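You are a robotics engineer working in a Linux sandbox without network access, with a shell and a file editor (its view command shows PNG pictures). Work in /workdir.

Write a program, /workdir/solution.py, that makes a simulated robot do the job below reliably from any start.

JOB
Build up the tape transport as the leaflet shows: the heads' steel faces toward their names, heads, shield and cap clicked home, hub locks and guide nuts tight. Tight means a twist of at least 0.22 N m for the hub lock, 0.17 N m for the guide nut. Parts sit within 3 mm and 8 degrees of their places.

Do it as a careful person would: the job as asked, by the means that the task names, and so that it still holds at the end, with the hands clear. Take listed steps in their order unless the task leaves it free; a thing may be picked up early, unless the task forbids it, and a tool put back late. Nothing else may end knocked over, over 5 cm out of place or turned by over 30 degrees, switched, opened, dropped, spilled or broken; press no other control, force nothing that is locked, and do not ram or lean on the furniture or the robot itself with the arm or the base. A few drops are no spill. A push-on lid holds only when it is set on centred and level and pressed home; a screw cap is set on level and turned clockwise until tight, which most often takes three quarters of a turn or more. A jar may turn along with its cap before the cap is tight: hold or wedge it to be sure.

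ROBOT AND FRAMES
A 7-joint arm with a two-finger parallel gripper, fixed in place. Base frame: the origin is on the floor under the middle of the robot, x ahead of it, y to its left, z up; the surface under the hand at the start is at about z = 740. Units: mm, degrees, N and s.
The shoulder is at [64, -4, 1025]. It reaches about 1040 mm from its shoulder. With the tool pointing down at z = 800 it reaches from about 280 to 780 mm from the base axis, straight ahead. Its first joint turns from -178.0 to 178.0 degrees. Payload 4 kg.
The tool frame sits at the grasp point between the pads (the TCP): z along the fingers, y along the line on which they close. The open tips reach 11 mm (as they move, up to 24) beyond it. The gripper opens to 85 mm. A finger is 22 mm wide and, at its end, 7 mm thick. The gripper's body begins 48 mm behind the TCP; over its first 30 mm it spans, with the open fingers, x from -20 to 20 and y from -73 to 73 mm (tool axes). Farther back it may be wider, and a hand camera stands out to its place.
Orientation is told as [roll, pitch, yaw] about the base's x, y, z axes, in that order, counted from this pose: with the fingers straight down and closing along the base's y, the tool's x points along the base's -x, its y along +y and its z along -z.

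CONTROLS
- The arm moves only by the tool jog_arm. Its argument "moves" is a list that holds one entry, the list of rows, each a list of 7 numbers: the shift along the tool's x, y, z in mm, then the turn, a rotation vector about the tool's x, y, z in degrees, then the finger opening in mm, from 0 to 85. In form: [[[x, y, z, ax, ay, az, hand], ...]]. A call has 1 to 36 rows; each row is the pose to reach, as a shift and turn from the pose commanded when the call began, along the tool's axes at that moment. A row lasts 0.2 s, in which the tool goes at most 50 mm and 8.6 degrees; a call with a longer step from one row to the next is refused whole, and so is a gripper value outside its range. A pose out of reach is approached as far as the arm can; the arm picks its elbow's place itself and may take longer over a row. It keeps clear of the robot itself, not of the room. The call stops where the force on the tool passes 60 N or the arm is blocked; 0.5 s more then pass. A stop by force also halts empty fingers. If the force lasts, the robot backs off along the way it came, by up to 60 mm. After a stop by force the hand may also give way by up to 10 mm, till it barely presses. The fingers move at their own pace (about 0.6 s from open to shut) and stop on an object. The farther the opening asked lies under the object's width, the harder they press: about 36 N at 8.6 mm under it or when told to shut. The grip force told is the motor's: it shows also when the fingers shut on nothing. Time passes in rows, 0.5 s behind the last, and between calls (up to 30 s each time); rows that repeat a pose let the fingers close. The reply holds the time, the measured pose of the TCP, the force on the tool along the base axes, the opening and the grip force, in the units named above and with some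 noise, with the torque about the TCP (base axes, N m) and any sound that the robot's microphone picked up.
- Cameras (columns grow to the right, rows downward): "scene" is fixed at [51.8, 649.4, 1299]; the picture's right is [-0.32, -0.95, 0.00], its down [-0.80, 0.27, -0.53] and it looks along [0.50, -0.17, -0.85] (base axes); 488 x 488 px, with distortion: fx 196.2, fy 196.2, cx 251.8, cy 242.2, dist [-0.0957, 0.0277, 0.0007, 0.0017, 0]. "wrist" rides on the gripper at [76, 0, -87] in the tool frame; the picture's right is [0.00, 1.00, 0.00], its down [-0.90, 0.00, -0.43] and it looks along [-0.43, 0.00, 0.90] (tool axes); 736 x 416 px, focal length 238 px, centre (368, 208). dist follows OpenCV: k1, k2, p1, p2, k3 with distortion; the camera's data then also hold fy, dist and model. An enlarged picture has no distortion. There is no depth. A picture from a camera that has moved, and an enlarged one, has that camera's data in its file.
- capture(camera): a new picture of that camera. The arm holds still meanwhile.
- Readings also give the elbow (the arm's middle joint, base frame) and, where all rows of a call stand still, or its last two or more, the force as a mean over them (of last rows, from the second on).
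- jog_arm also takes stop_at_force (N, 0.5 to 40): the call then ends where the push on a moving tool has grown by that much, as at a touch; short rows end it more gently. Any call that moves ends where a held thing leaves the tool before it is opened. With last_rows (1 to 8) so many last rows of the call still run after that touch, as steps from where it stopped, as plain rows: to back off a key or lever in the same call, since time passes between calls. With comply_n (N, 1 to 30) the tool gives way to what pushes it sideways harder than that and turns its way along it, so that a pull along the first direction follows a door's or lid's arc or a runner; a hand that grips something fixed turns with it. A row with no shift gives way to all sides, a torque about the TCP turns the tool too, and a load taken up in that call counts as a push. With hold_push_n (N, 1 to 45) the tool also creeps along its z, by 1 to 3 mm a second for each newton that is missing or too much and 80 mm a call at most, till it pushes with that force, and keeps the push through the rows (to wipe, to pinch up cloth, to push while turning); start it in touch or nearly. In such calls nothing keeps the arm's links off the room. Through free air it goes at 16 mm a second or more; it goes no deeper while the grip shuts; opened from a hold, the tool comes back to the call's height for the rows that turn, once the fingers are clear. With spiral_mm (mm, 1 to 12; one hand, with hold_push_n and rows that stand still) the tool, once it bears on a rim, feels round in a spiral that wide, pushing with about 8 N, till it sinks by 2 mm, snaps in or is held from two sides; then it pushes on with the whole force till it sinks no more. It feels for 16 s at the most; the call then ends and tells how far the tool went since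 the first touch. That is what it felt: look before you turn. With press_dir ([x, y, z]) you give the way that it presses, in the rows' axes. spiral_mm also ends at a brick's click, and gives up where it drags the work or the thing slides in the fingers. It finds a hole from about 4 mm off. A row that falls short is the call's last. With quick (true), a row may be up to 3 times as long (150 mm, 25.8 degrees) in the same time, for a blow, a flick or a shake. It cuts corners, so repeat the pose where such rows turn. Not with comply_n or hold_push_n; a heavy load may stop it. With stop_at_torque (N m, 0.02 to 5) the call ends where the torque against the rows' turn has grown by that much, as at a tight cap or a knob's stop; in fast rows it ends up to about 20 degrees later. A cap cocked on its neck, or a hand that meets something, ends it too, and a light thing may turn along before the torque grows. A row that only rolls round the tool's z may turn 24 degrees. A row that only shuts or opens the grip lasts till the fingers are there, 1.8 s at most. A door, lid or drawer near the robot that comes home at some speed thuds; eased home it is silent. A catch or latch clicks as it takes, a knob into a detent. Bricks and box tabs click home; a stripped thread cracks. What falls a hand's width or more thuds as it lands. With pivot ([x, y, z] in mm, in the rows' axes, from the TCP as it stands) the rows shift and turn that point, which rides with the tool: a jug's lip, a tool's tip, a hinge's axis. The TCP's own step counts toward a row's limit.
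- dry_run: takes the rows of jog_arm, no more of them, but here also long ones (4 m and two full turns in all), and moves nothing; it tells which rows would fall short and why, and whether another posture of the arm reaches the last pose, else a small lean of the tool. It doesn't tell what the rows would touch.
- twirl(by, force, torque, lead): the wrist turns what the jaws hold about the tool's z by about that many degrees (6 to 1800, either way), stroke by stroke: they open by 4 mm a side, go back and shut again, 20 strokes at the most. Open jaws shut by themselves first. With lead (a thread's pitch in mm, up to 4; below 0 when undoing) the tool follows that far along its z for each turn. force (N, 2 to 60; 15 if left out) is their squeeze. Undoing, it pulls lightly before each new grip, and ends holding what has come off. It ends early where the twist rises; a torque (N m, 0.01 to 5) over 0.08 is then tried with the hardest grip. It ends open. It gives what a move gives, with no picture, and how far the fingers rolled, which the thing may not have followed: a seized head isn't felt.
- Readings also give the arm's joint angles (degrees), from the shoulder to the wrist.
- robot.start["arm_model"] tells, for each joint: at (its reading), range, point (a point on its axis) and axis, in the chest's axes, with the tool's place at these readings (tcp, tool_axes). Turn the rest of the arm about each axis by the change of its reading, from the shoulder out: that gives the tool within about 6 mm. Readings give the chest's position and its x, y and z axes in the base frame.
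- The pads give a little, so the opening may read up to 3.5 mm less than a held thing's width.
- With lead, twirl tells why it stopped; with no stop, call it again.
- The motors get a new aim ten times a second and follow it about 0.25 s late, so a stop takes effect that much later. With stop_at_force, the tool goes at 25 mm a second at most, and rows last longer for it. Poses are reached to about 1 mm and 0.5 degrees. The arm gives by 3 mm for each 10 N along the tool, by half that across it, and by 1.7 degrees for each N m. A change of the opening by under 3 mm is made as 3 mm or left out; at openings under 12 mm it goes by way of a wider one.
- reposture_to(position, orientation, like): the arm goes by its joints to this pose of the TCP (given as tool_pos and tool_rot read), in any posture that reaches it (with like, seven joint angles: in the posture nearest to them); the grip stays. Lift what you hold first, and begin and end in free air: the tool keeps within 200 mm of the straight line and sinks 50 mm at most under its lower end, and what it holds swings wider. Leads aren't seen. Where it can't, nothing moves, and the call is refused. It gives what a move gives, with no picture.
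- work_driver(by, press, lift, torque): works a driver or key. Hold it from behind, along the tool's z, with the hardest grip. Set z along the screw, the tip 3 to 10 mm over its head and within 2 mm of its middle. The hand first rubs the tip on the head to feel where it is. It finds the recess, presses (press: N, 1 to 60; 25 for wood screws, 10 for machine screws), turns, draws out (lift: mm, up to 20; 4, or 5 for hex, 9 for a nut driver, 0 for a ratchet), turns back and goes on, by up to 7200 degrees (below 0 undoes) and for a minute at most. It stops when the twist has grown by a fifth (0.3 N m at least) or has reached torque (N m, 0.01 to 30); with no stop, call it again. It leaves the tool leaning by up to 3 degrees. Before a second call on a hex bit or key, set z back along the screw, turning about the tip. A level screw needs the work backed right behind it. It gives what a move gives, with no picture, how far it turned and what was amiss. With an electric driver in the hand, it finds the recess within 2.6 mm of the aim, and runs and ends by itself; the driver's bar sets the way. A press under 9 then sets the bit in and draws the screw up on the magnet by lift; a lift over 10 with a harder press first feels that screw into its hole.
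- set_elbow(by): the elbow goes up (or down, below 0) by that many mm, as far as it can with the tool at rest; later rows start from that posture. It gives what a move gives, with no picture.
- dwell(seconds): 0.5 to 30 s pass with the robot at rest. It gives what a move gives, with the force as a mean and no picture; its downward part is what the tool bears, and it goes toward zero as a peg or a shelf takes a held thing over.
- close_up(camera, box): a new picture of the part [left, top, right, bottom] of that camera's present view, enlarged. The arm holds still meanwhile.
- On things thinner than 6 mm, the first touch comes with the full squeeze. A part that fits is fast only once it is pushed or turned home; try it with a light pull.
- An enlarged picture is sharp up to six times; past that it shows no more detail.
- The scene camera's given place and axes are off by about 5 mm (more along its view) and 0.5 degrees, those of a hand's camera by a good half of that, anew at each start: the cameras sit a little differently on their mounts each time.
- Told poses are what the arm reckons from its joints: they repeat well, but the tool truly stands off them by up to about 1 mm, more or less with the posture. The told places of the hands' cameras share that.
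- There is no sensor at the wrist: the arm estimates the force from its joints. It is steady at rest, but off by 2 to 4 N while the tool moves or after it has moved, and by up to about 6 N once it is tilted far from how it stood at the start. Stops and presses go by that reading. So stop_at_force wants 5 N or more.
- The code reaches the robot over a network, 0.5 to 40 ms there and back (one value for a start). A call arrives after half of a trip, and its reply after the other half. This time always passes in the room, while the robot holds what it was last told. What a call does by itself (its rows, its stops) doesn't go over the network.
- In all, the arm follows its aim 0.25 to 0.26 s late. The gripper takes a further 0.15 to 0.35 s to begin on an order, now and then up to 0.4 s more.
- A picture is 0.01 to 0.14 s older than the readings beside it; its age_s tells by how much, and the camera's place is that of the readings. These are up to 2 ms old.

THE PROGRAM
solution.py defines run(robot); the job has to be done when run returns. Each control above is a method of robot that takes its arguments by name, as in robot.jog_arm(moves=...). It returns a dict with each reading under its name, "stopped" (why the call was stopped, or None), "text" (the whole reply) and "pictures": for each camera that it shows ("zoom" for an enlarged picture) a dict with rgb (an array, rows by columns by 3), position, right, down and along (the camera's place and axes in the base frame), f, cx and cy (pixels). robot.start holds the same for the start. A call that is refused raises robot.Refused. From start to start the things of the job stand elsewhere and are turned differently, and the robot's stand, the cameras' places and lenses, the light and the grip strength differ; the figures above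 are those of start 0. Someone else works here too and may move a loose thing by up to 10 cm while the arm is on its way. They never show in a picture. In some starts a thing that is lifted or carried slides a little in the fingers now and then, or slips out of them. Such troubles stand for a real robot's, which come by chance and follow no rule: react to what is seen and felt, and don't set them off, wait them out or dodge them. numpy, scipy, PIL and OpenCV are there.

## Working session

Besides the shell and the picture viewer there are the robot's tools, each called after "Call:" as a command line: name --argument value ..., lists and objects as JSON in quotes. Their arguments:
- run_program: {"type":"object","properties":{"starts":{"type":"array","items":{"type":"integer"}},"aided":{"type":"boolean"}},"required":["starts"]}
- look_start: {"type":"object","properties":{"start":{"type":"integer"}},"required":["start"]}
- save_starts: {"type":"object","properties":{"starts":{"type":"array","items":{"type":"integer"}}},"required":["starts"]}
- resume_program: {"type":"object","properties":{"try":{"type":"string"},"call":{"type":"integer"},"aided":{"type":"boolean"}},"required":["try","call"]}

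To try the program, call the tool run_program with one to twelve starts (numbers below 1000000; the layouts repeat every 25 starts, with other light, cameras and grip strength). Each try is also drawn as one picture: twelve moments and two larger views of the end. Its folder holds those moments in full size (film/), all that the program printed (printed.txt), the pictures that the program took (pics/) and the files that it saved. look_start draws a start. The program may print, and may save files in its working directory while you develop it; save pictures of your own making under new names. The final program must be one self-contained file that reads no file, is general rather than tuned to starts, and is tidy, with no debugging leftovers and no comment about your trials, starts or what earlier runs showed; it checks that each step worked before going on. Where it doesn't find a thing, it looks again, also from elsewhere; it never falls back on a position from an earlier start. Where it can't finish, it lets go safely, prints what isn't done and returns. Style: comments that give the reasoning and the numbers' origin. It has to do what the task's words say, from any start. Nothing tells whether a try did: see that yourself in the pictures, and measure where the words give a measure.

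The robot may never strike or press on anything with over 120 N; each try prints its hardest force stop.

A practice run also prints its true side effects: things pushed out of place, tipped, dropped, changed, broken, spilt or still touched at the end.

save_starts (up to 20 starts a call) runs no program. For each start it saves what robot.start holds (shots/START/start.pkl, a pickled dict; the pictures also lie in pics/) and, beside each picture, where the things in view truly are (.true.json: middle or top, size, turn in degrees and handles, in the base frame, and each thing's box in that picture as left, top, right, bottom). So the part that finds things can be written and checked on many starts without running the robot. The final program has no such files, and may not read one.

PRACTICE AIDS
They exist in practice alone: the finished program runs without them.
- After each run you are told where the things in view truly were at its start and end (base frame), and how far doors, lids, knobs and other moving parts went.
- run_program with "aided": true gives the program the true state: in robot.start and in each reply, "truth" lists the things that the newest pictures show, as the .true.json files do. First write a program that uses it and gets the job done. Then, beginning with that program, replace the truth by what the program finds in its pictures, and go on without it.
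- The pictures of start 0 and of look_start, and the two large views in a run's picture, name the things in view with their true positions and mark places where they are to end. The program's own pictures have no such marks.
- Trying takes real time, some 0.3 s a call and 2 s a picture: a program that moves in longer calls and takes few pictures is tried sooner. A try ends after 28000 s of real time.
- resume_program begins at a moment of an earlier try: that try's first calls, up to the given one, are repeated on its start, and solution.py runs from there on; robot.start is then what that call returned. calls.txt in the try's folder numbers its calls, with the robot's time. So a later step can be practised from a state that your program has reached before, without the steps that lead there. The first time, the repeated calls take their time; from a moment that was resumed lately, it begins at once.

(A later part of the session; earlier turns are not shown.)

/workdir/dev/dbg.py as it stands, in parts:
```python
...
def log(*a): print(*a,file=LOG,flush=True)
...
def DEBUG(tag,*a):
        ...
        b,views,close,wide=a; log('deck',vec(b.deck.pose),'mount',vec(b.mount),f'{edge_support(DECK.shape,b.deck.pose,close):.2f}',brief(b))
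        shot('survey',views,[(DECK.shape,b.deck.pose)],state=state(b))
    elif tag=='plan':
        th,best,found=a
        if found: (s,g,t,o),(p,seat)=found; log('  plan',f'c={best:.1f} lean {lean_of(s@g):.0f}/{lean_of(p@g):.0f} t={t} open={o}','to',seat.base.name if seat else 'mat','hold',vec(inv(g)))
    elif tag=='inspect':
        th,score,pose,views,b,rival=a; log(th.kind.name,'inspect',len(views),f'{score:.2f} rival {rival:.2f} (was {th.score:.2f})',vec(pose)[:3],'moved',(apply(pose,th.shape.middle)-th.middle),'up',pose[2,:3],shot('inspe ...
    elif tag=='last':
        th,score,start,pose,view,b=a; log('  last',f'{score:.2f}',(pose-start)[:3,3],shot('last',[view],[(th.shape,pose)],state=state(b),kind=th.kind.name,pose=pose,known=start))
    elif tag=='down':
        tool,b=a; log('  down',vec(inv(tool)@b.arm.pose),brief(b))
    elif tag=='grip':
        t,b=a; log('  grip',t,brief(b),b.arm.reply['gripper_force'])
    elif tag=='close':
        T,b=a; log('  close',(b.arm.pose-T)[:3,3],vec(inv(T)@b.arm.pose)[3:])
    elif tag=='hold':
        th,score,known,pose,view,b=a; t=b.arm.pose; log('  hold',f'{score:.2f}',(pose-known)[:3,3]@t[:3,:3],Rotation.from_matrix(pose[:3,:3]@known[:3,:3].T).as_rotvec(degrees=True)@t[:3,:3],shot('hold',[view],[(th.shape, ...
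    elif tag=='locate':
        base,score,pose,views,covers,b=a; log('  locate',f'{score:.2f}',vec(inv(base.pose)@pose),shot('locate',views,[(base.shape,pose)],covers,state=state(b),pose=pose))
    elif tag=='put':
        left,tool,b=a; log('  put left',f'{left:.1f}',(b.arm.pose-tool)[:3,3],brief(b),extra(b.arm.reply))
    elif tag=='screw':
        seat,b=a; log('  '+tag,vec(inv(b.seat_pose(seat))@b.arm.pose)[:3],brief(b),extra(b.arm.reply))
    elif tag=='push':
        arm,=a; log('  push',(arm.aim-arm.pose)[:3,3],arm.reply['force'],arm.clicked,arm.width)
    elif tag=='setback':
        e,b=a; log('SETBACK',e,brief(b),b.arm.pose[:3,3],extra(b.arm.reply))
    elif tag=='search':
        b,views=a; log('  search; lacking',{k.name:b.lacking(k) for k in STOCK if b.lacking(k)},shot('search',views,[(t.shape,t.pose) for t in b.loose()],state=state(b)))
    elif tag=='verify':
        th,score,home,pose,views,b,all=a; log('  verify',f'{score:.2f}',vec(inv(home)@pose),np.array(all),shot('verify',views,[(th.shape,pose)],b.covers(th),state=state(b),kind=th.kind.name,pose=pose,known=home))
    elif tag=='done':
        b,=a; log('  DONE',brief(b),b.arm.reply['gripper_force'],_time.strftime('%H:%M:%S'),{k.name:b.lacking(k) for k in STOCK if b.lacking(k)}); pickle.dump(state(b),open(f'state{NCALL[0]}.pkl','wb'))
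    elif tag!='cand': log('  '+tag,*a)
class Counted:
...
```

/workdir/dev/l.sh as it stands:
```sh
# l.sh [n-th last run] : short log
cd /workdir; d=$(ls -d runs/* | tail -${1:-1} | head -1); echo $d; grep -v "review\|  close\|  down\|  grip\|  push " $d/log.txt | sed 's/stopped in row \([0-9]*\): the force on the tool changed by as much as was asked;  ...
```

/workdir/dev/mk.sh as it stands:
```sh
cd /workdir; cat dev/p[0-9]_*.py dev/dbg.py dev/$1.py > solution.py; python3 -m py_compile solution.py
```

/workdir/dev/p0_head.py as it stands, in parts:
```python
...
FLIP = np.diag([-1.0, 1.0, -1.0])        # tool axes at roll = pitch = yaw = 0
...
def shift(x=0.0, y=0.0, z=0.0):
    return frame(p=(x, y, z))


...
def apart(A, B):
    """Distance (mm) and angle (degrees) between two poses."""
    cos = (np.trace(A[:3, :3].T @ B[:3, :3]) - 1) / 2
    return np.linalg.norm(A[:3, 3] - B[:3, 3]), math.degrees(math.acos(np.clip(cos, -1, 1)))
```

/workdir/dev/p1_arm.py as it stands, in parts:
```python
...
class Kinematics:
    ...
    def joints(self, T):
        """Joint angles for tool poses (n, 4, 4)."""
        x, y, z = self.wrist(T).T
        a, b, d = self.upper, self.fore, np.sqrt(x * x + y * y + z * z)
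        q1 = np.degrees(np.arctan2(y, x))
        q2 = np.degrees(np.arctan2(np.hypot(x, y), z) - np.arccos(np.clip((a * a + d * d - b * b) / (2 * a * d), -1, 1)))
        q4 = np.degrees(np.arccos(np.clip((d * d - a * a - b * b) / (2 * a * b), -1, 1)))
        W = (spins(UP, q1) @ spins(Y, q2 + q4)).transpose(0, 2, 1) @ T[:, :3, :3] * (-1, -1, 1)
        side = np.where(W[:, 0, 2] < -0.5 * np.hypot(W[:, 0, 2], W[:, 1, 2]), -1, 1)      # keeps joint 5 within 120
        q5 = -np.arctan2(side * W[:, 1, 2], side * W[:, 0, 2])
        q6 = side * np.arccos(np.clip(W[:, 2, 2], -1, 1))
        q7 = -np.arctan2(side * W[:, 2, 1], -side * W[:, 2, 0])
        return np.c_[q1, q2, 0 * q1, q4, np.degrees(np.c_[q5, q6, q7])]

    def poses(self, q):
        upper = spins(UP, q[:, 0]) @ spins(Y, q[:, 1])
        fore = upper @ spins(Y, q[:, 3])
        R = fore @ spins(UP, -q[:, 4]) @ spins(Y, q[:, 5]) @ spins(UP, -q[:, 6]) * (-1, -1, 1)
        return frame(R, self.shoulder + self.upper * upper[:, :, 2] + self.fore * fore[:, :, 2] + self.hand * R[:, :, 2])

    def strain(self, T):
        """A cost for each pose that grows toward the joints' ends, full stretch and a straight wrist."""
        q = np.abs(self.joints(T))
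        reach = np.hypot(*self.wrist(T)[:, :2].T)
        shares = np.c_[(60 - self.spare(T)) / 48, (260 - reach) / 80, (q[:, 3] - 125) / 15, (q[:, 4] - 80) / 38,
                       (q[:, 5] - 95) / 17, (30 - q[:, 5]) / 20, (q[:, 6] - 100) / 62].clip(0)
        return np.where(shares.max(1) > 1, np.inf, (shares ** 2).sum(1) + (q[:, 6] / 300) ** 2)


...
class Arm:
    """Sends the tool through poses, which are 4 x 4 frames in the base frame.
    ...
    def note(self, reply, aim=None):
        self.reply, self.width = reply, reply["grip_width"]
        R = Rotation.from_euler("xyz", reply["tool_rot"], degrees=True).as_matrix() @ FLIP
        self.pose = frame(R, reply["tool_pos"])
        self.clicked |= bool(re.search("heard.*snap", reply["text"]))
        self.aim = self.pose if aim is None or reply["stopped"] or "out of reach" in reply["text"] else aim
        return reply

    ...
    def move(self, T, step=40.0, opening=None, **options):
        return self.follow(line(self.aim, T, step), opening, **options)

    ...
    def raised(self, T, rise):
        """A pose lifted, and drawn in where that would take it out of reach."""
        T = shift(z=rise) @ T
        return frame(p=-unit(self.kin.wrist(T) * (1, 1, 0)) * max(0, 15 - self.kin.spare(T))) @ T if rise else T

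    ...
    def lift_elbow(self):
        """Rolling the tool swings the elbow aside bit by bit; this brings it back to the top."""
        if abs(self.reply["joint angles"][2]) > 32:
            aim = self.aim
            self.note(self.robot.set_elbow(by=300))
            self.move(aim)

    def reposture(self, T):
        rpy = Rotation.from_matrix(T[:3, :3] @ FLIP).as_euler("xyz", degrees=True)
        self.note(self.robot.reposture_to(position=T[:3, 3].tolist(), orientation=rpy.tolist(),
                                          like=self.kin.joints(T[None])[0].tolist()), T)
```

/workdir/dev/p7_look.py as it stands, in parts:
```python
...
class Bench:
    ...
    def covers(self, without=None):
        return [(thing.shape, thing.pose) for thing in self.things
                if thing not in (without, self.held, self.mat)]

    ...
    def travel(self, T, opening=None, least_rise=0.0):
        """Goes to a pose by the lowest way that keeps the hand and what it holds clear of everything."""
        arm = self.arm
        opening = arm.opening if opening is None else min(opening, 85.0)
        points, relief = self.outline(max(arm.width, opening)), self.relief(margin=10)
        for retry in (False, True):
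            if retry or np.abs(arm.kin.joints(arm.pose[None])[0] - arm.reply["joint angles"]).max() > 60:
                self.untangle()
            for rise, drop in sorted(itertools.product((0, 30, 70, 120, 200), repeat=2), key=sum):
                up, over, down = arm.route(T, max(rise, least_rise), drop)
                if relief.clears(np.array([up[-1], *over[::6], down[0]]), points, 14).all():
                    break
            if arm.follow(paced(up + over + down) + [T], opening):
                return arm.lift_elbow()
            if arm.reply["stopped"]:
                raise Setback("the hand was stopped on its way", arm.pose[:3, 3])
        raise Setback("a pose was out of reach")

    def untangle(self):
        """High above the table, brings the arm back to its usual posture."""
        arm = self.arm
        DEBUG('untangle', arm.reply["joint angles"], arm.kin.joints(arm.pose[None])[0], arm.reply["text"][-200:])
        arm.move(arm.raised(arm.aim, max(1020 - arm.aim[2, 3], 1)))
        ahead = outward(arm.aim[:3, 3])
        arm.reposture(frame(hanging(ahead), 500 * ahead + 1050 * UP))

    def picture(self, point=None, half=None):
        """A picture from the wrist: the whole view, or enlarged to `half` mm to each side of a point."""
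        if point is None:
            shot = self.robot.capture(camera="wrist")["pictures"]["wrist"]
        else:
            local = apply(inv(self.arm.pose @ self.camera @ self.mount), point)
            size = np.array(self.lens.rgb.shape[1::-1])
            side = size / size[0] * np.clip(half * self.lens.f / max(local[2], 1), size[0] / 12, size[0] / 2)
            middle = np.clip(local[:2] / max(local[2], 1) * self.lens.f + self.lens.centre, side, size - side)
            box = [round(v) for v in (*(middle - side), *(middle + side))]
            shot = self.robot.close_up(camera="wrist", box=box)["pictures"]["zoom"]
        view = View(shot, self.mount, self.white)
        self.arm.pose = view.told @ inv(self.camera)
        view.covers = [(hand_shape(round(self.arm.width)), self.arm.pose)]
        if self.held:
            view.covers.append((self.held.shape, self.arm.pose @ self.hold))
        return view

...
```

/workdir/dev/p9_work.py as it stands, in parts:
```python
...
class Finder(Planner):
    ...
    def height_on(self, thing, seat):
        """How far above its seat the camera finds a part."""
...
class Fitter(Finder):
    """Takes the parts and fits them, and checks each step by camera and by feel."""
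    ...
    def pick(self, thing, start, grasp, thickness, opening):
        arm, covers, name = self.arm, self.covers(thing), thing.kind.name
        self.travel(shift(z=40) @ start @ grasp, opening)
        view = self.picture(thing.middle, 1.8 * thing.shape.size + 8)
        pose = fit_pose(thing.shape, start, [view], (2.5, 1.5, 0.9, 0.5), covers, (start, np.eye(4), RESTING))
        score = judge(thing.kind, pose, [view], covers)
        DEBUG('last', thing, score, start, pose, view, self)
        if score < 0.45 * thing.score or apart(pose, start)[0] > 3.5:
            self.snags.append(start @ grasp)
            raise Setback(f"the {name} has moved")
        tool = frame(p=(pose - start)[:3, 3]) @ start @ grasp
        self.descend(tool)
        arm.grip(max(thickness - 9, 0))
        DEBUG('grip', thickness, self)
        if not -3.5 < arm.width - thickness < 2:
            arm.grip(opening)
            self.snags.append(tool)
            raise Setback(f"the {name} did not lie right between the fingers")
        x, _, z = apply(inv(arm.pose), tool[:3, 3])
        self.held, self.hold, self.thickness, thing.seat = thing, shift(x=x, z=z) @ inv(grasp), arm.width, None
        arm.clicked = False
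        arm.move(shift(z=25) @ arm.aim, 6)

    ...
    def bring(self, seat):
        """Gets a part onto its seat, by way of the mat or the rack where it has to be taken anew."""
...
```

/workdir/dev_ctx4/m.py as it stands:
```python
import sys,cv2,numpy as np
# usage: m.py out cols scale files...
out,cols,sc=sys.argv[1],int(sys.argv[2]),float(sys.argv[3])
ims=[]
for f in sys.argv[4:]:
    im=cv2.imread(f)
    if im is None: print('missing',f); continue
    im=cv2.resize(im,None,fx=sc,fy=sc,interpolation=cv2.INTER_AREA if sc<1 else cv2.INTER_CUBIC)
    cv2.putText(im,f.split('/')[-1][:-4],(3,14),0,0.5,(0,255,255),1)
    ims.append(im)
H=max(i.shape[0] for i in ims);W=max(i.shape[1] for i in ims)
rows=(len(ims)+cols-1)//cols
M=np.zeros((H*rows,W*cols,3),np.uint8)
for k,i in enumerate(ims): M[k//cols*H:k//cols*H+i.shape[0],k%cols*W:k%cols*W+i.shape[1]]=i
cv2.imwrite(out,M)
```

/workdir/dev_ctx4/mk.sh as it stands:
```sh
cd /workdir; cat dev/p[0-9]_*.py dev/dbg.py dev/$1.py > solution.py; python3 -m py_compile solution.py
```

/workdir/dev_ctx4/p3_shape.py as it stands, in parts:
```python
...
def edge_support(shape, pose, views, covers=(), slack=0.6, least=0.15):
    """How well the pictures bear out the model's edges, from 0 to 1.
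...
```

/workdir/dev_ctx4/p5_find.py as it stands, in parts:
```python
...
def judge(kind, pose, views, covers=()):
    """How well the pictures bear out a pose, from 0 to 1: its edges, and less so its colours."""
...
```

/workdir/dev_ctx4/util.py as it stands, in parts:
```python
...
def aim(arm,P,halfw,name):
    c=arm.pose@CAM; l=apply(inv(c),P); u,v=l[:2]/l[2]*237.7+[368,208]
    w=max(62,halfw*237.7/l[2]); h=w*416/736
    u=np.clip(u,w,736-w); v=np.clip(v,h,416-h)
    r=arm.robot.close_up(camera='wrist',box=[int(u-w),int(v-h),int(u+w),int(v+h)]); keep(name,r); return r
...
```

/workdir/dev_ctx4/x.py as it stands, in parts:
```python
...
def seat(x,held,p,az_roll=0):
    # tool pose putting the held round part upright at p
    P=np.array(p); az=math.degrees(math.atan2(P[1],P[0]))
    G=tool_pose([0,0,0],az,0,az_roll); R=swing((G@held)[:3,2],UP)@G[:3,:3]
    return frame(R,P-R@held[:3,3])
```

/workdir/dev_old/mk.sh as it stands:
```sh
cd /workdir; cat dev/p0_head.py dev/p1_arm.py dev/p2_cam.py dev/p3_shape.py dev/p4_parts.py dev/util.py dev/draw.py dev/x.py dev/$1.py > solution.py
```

```bash
cd /workdir; python3 - <<'EOF'
def sub(f,a,b):
    s=open(f).read(); assert s.count(a)==1,(f,a,s.count(a)); open(f,'w').write(s.replace(a,b))
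sub('dev/p1_arm.py','''        side = np.where(W[:, 0, 2] < -0.5 * np.hypot(W[:, 0, 2], W[:, 1, 2]), -1, 1)      # keeps joint 5 within 120
        q5 = -np.arctan2(side * W[:, 1, 2], side * W[:, 0, 2])
        q6 = side * np.arccos(np.clip(W[:, 2, 2], -1, 1))
        q7 = -np.arctan2(side * W[:, 2, 1], -side * W[:, 2, 0])
''','''        q5 = -np.arctan2(W[:, 1, 2], W[:, 0, 2])
        q6 = np.arccos(np.clip(W[:, 2, 2], -1, 1))
        q7 = -np.arctan2(W[:, 2, 1], -W[:, 2, 0])
''')
sub('dev/p1_arm.py','''"""Joint angles for tool poses (n, 4, 4)."""''','''"""Joint angles for tool poses (n, 4, 4). Joint 6 keeps its sign: a wrist that goes through straight may flip."""''')
sub('dev/p1_arm.py','(q[:, 4] - 80) / 38,','(q[:, 4] - 80) / 50,')
sub('dev/p1_arm.py','(30 - q[:, 5]) / 20,','(38 - q[:, 5]) / 20,')
s=open('dev/p1_arm.py').read()
s=s[:s.index('    def reposture(')]+'''    def untangle(self):
        """Goes back to the posture of the start by short stages: first the wrist up high, then its own joints."""
        DEBUG('untangle', self.reply["joint angles"], self.kin.joints(self.pose[None])[0])
        self.move(self.raised(self.aim, max(900 - self.aim[2, 3], 1)))
        now = np.r_[self.kin.joints(self.pose[None])[0, :4], self.reply["joint angles"][4:]]
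        usual = np.r_[now[0], 24, 0, 79, 0, 77, 0]
        high = np.r_[usual[:4], now[4:]]
        stages = np.vstack([np.linspace(now, high, 3)[1:], np.linspace(high, usual, 5)[1:]])
        for q, T in zip(stages, self.kin.poses(stages)):
            rpy = Rotation.from_matrix(T[:3, :3] @ FLIP).as_euler("xyz", degrees=True)
            self.note(self.robot.reposture_to(position=T[:3, 3].tolist(), orientation=rpy.tolist(), like=q.tolist()))
            DEBUG('stage', q, self.reply["joint angles"], self.pose[:3, 3])


'''
open('dev/p1_arm.py','w').write(s)
s=open('dev/p7_look.py').read()
a=s.index('    def untangle('); b=s.index('    def picture(')
s=s[:a]+s[b:]
s=s.replace('''            if retry or np.abs(arm.kin.joints(arm.pose[None])[0] - arm.reply["joint angles"]).max() > 60:
                self.untangle()''','''            if retry or arm.reply["joint angles"][5] < 0:
                arm.untangle()''')
s=s.replace('''                return arm.lift_elbow()''','''                DEBUG('joints', arm)
                return arm.lift_elbow()''')
open('dev/p7_look.py','w').write(s)
sub('dev/dbg.py',"    elif tag=='setback':","""    elif tag=='joints':
        arm,=a; q=arm.kin.joints(arm.pose[None])[0]
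        if np.abs(q-arm.reply['joint angles']).max()>45 or arm.reply['joint angles'][5]<15 or apart(arm.pose,arm.aim)[0]>1.5: log('  JOINTS',q,arm.reply['joint angles'],apart(arm.pose,arm.aim))
    elif tag=='setback':""")
EOF
cat > dev/e8.py <<'EOF'
def run(robot):
    a=Arm(robot)
    for q in ([42,24,0,79,-50,20,100],[42,24,0,79,-80,-40,70],[42,24,0,79,-104,-97,45],[60,40,0,65,-104,-97,45],[80,55,0,55,-104,-97,45]):
        T=a.kin.poses(np.array([q],float))[0]; rpy=Rotation.from_matrix(T[:3,:3]@FLIP).as_euler('xyz',degrees=True)
        a.note(robot.reposture_to(position=T[:3,3].tolist(),orientation=rpy.tolist(),like=q)); log(a.reply['joint angles'],a.pose[:3,3],a.reply['time'])
    a.untangle(); log(a.reply['time'])
    T=shift(z=-20)@a.aim; a.move(T); log(apart(a.pose,T))
EOF
sh dev/mk.sh e8; python3 dev/m.py view/a.png 2 0.8 runs/032_start0/d042_last.jpg runs/032_start0/d043_hold.jpg runs/032_start0/d038_hold.jpg runs/032_start0/d049_hold.jpg
```

```text
(no output)
```

Call:
run_program --starts '[0]'

```text
start 0: the program ran to its end; ended at 32 s after 13 calls; force stops 0; side effects: none; picture: runs/033_start0/film.png
truly, at the start (base frame, mm): transport deck middle [389.0, 375.0, 794.0], turned -45.0 degrees; reel table middle [276.0, 622.0, 758.0], turned -45.0 degrees; hub adaptor middle [186.0, 725.0, 763.0], turned 64.0 degrees; guide flange middle [214.0, 521.0, 752.0], turned -33.0 degrees; guide flange middle [178.0, 595.0, 752.0], turned -45.0 degrees; guide sleeve middle [143.0, 517.0, 756.0], turned 53.0 degrees; reel table middle [636.0, 262.0, 758.0], turned -45.0 degrees; hub adaptor middle [719.0, 179.0, 763.0], turned -45.0 degrees; guide flange middle [744.0, 322.0, 744.0], turned 88.0 degrees; guide flange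 middle [576.0, 130.0, 752.0], turned 172.0 degrees; guide sleeve middle [771.0, 274.0, 748.0], turned -89.0 degrees; pinch roller middle [636.0, 97.0, 756.0], turned -109.0 degrees; hub lock middle [141.0, 637.0, 756.0], turned -75.0 degrees; guide nut middle [18.0, 602.0, 754.0], turned -110.0 degrees; hub lock middle [713.0, 78.0, 756.0], turned -19.0 degrees; guide nut middle [787.0, 143.0, 752.0], turned -101.0 degrees
truly, at the end (base frame, mm): transport deck middle [389.0, 375.0, 794.0], turned -45.0 degrees; reel table middle [276.0, 622.0, 758.0], turned -45.0 degrees; hub adaptor middle [186.0, 725.0, 763.0], turned 64.0 degrees; guide flange middle [214.0, 521.0, 752.0], turned -33.0 degrees; guide flange middle [178.0, 595.0, 752.0], turned -45.0 degrees; guide sleeve middle [143.0, 517.0, 756.0], turned 53.0 degrees; reel table middle [636.0, 262.0, 758.0], turned -45.0 degrees; hub adaptor middle [719.0, 179.0, 763.0], turned -45.0 degrees; guide flange middle [744.0, 322.0, 744.0], turned 88.0 degrees; guide flange middle [576.0, 130.0, 752.0], turned 172.0 degrees; pinch roller middle [636.0, 97.0, 756.0], turned -109.0 degrees; hub lock middle [141.0, 637.0, 756.0], turned -75.0 degrees; guide nut middle [18.0, 602.0, 754.0], turned -110.0 degrees; hub lock middle [713.0, 78.0, 756.0], turned -19.0 degrees; black erase head middle [52.0, 678.0, 752.0], turned 116.0 degrees; green play head middle [118.0, 570.0, 758.0], turned 172.0 degrees
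```

```bash
cd /workdir; sh dev/l.sh 1 200
```

```text
runs/033_start0
[41.4, 24.0, -0.9, 78.9, -48.2, 19.9, 98.5] [ 559.3 558.9 1207. ] 3.6
[43.0, 23.8, 1.8, 79.5, -79.7, -39.1, 69.0] [ 723. 333.3 1319. ] 7.3
[43.0, 24.0, 1.7, 78.9, -104.6, -96.4, 45.0] [ 574.3 62.4 1274.3] 10.9
[59.2, 40.1, -1.2, 65.0, -103.1, -97.5, 44.8] [ 578.1 299.1 1204.4] 13.2
[79.4, 55.0, -1.5, 55.2, -102.9, -97.7, 44.7] [ 453.4 517.9 1101.7] 14.8
 untangle [79.4, 55.0, -1.5, 55.2, -102.9, -97.7, 44.7] [ 80.04 54.96 0. 55.15 75.97 97.11 -135.09]
 stage [ 79.95 39.54 0. 66.87 -102.9 -97.7 45.1 ] [78.8, 39.6, -2.2, 66.9, -101.7, -98.5, 45.1] [ 443.4 450. 1206.6]
 stage [ 79.95 24. 0. 79. -102.9 -97.7 45.1 ] [77.7, 24.0, -3.3, 79.1, -101.8, -98.6, 45.0] [ 427.7 362.8 1281.2]
 stage [ 79.95 24. 0. 79. -77.18 -54.03 33.83] [78.8, 24.1, -1.7, 78.8, -76.9, -54.6, 34.4] [ 417. 614.6 1351.8]
 stage [ 79.95 24. 0. 79. -51.45 -10.35 22.55] [79.2, 24.0, -0.7, 79.0, -51.2, -10.1, 22.4] [ 239. 762.6 1303.3]
 stage [ 79.95 24. 0. 79. -25.72 33.32 11.27] [80.8, 23.9, 1.6, 79.2, -27.5, 33.4, 12.5] [ 109. 697.6 1131.6]
 stage [79.95 24. 0. 79. 0. 77. 0. ] [82.0, 23.8, 3.5, 79.2, -1.5, 76.9, 1.5] [ 143.1 469.7 1029.4]
30.9
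(np.float64(0.5830951894846041), 0.09999999999291025)
```

View /workdir/view/a.png

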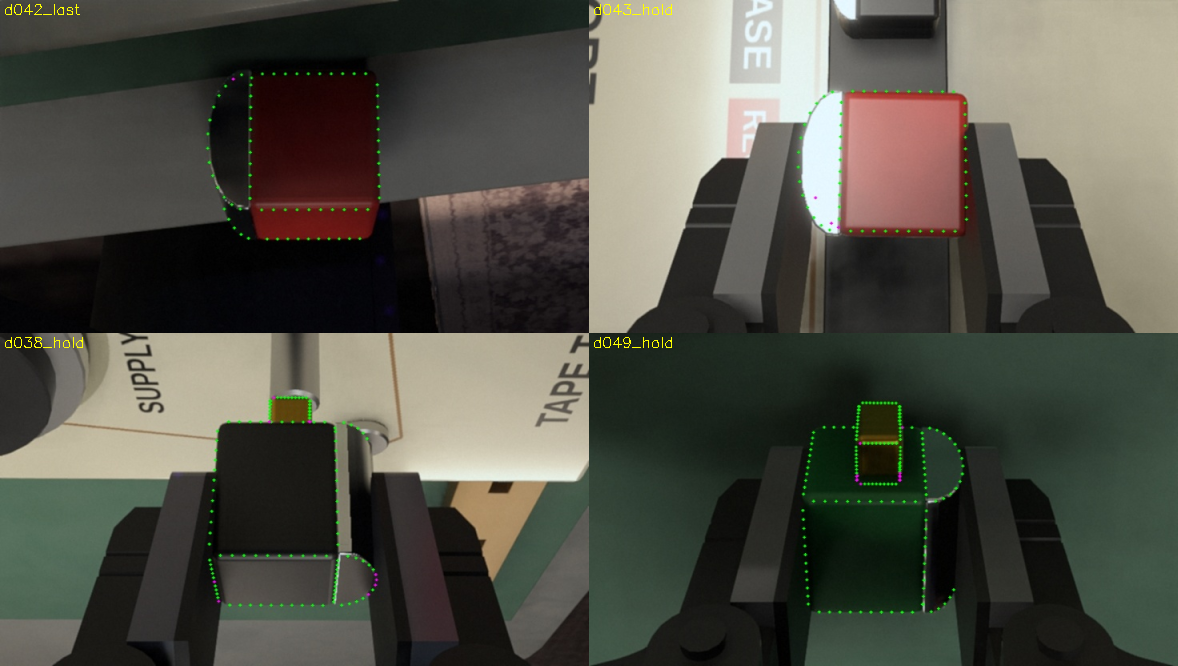

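```bash
cd /workdir; python3 - <<'EOF'
def sub(f,a,b):
    s=open(f).read(); assert s.count(a)==1,(f,a,s.count(a)); open(f,'w').write(s.replace(a,b))
sub('dev/p9_work.py','''        score = judge(thing.kind, pose, [view], covers)
        DEBUG('hold',''','''        score = edge_support(thing.shape, pose, [view], covers)
        DEBUG('hold',''')
sub('dev/dbg.py',"""log('  last',f'{score:.2f}',""","""log('  last',f'{score:.2f}/{edge_support(th.shape,pose,[view],b.covers(th)):.2f}',""")
EOF
cat > dev/e10.py <<'EOF'
real_run=run; real_fit=Fitter.fit
def quick_fit(self,seat):
    if not seat.torque: return real_fit(self,seat)
    thing=next((t for t in self.things if t.seat is seat),None) or self.bring(seat); self.height_on(thing,seat)
Fitter.fit=quick_fit
def run(robot):
    pickle.dump(robot.start,open('start.pkl','wb')); real_run(Counted(robot))
EOF
cat > dev/s.py <<'EOF'
# s.py [n] : compact summary of the last n runs (or a folder)
import sys,glob,re
a=sys.argv[1] if len(sys.argv)>1 else '1'
ds=sorted(glob.glob('/workdir/runs/*'))[-int(a):] if len(a)<3 else glob.glob(f'/workdir/runs/{a}*')
def nums(s): return [float(x) for x in re.findall(r'-?\d+\.?\d*(?:e-?\d+)?',s)]
for d in ds:
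    out=[]; cur=''
    for l in open(d+'/log.txt'):
        l=l.rstrip(); w=l.split(); n=nums(l)
        if not w: continue
        pic=(re.findall(r'd(\d\d\d)_',l) or [''])[0]
        if w[0]=='deck': cur+=f'deck {n[:6]} mount {n[6:12]} {n[12]}'
        elif 'inspect' in w[:4]:
            if cur: out.append(cur)
            mv=sum(x*x for x in n[7:10])**.5
            cur=f"{pic} {''.join(x[:3] for x in l.split(' inspect')[0].split())} i{n[1]:.2f}"+(f'/{n[2]:.2f}' if n[2]>.5*n[1] else '')+(f' MV{mv:.0f}' if mv>4 else '')+(f' up{n[12]:.2f}' if abs(n[12])<.97 else '')
        elif w[0]=='plan': cur+=(f' L{w[3]}' if w[3]!='0/0' else '')+('' if w[7]=='deck' else ' >'+w[7])
        elif w[0]=='last': cur+=f' l{w[1]}'.replace('0.','.') if n[0]<.55 or n[1]<.55 else ''
        elif w[0]=='hold': cur+=f' h{n[0]:.2f}'.replace('0.','.')+(f'({n[1]:.1f},{n[5]:.1f})' if abs(n[1])>1.2 or abs(n[5])>1.5 else '')
        elif w[0]=='locate': cur+=f' loc{n[0]:.2f}({max(abs(n[1]),abs(n[2])):.1f},{n[6]:.1f})' if n[0]<.5 or max(abs(n[1]),abs(n[2]))>.9 or abs(n[6])>.3 else ''
        elif w[0]=='put': cur+=f' p{n[0]:.1f}'+('S' if 'first touch' in l else '')
        elif w[0]=='push': cur+='*' if 'True' in l else '.'
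        elif w[0]=='pushed': cur+=f' PUSHED{n[0]:.1f}{w[-1][0]}'
        elif w[0]=='screw': cur+=' s'+re.findall(r'rolled: (-?\d+)',l)[0]+('T' if 'rose' in l else '')
        elif w[0]=='verify': cur+=f' v{n[0]:.2f}'.replace('0.','.')+(f'({n[1]:.1f},{n[2]:.1f},{n[3]:.1f})' if max(map(abs,n[1:4]))>1.1 else '')
        elif w[0]=='DONE': cur+=' ok'; last=l
        elif w[0]=='grip': gf=n[-1]
        elif w[0]=='review':
            if n[0]<.3: cur+=f' gone({w[1][:3]}{w[2][:3]})'
        elif w[0] in('close','down','stage'): pass
        else: out+=[cur,'   '+re.sub(' +',' ',l)[:210]]; cur='  '
    out.append(cur)
    print(d[-11:],'grip',gf,re.findall(r't=\d+',last),re.findall(r'\d\d:\d\d:\d\d',last)); print('\n'.join(x for x in out if x.strip()))
EOF
sh dev/mk.sh e10
```

```text
(no output)
```

Call:
run_program --starts '[1,2]'

```text
start 1: the program ran to its end; ended at 1428 s after 758 calls; force stops 0; side effects: none; picture: runs/034_start1/film.png
truly, at the start (base frame, mm): transport deck middle [490.0, 40.0, 794.0], turned -90.0 degrees; reel table middle [585.0, 295.0, 758.0], turned -90.0 degrees; hub adaptor middle [555.0, 491.0, 761.0], turned -99.0 degrees; guide flange middle [497.0, 275.0, 752.0], turned -90.0 degrees; guide flange middle [459.0, 370.0, 752.0], turned 44.0 degrees; guide sleeve middle [439.0, 310.0, 756.0], turned -90.0 degrees; reel table middle [585.0, -215.0, 758.0], turned -90.0 degrees; hub adaptor middle [585.0, -332.0, 763.0], turned -90.0 degrees; guide flange middle [450.0, -182.0, 752.0], turned 138.0 degrees; guide flange middle [423.0, -451.0, 744.0], turned -46.0 degrees; guide sleeve middle [573.0, -421.0, 750.0], turned -175.0 degrees; pinch roller middle [439.0, -240.0, 756.0], turned -20.0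 degrees; hub lock middle [346.0, 479.0, 756.0], turned 153.0 degrees; guide nut middle [458.0, 479.0, 754.0], turned -93.0 degrees; hub lock middle [506.0, -246.0, 756.0], turned 88.0 degrees; guide nut middle [657.0, -329.0, 750.0], turned -76.0 degrees
truly, at the end (base frame, mm): transport deck middle [491.0, 40.0, 794.0], turned -90.0 degrees; reel table middle [556.0, 140.0, 801.0], turned -105.0 degrees; hub adaptor middle [556.0, 140.0, 812.0], turned -113.0 degrees; guide flange middle [441.0, 188.0, 796.0], turned -90.0 degrees; guide flange middle [440.0, 188.0, 820.0], turned 32.0 degrees; guide sleeve middle [441.0, 188.0, 808.0], turned -106.0 degrees; reel table middle [556.0, -60.0, 801.0], turned -75.0 degrees; hub adaptor middle [556.0, -60.0, 812.0], turned -60.0 degrees; guide flange middle [441.0, -108.0, 796.0], turned -162.0 degrees; guide flange middle [441.0, -108.0, 820.0], turned -16.0 degrees; pinch roller middle [397.0, -42.0, 801.0], turned -5.0 degrees; hub lock middle [557.0, -60.0, 839.0], turned 93.0 degrees; guide nut middle [441.0, 188.0, 836.0], turned -114.0 degrees; hub lock middle [557.0, 140.0, 839.0], turned 132.0 degrees; guide nut middle [441.0, -108.0, 836.0], turned -10.0 degrees; head shield middle [461.0, 50.0, 828.0], turned 90.0 degrees
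Setback: the record head did not lie right between the fingers
Setback: the hand was stopped on its way
Setback: the play head has moved
Setback: the play head is not where it was
Setback: the guide nut is not where it was
Setback: the guide nut is not where it was
All parts are fitted.

start 2: the program ran to its end; ended at 1910 s after 1041 calls; force stops 0; side effects: none; picture: runs/034_start2/film.png
truly, at the start (base frame, mm): transport deck middle [436.0, 342.0, 791.0], turned 45.0 degrees; reel table middle [311.0, 587.0, 758.0], turned -45.0 degrees; hub adaptor middle [248.0, 670.0, 763.0], turned -33.0 degrees; guide flange middle [264.0, 480.0, 752.0], turned -127.0 degrees; guide flange middle [129.0, 580.0, 752.0], turned 144.0 degrees; guide sleeve middle [209.0, 588.0, 756.0], turned 171.0 degrees; reel table middle [670.0, 307.0, 758.0], turned 36.0 degrees; hub adaptor middle [754.0, 144.0, 763.0], turned -45.0 degrees; guide flange middle [589.0, 223.0, 752.0], turned 126.0 degrees; guide flange middle [880.0, 136.0, 744.0], turned 154.0 degrees; guide sleeve middle [840.0, 205.0, 748.0], turned -118.0 degrees; pinch roller middle [648.0, 37.0, 756.0], turned 144.0 degrees; hub lock middle [40.0, 550.0, 756.0], turned -28.0 degrees; guide nut middle [173.0, 622.0, 754.0], turned -158.0 degrees; hub lock middle [787.0, 25.0, 748.0], turned -57.0 degrees; guide nut middle [776.0, 219.0, 751.0], turned 47.0 degrees
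truly, at the end (base frame, mm): transport deck middle [436.0, 343.0, 791.0], turned 45.0 degrees; reel table middle [319.0, 320.0, 800.0], turned -60.0 degrees; hub adaptor middle [319.0, 320.0, 811.0], turned -120.0 degrees; guide flange middle [264.0, 480.0, 752.0], turned -126.0 degrees; guide flange middle [129.0, 580.0, 752.0], turned 144.0 degrees; guide sleeve middle [209.0, 588.0, 756.0], turned 171.0 degrees; reel table middle [461.0, 460.0, 796.0], turned 51.0 degrees; hub adaptor middle [462.0, 461.0, 807.0], turned -15.0 degrees; guide flange middle [589.0, 223.0, 752.0], turned 126.0 degrees; guide flange middle [880.0, 136.0, 744.0], turned 154.0 degrees; guide sleeve middle [840.0, 205.0, 748.0], turned -118.0 degrees; pinch roller middle [648.0, 37.0, 756.0], turned 144.0 degrees; hub lock middle [319.0, 320.0, 838.0], turned -72.0 degrees; guide nut middle [173.0, 623.0, 754.0], turned -158.0 degrees; hub lock middle [462.0, 461.0, 834.0], turned -13.0 degrees; guide nut middle [777.0, 219.0, 751.0], turned 49.0 degrees
Setback: the play head is not where it was
Setback: the play head could not be turned the right way
Setback: the play head could not be turned the right way
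Setback: the play head could not be turned the right way
Setback: the play head could not be turned the right way
Setback: the play head could not be turned the right way
Setback: the play head could not be turned the right way
Setback: the play head could not be turned the right way
Setback: the play head could not be turned the right way
Setback: the play head could not be turned the right way
Not fitted: play head, shield, guide flange, guide flange, guide sleeve, guide sleeve, guide flange, guide flange, guide nut, guide nut, pinch roller, cap
```

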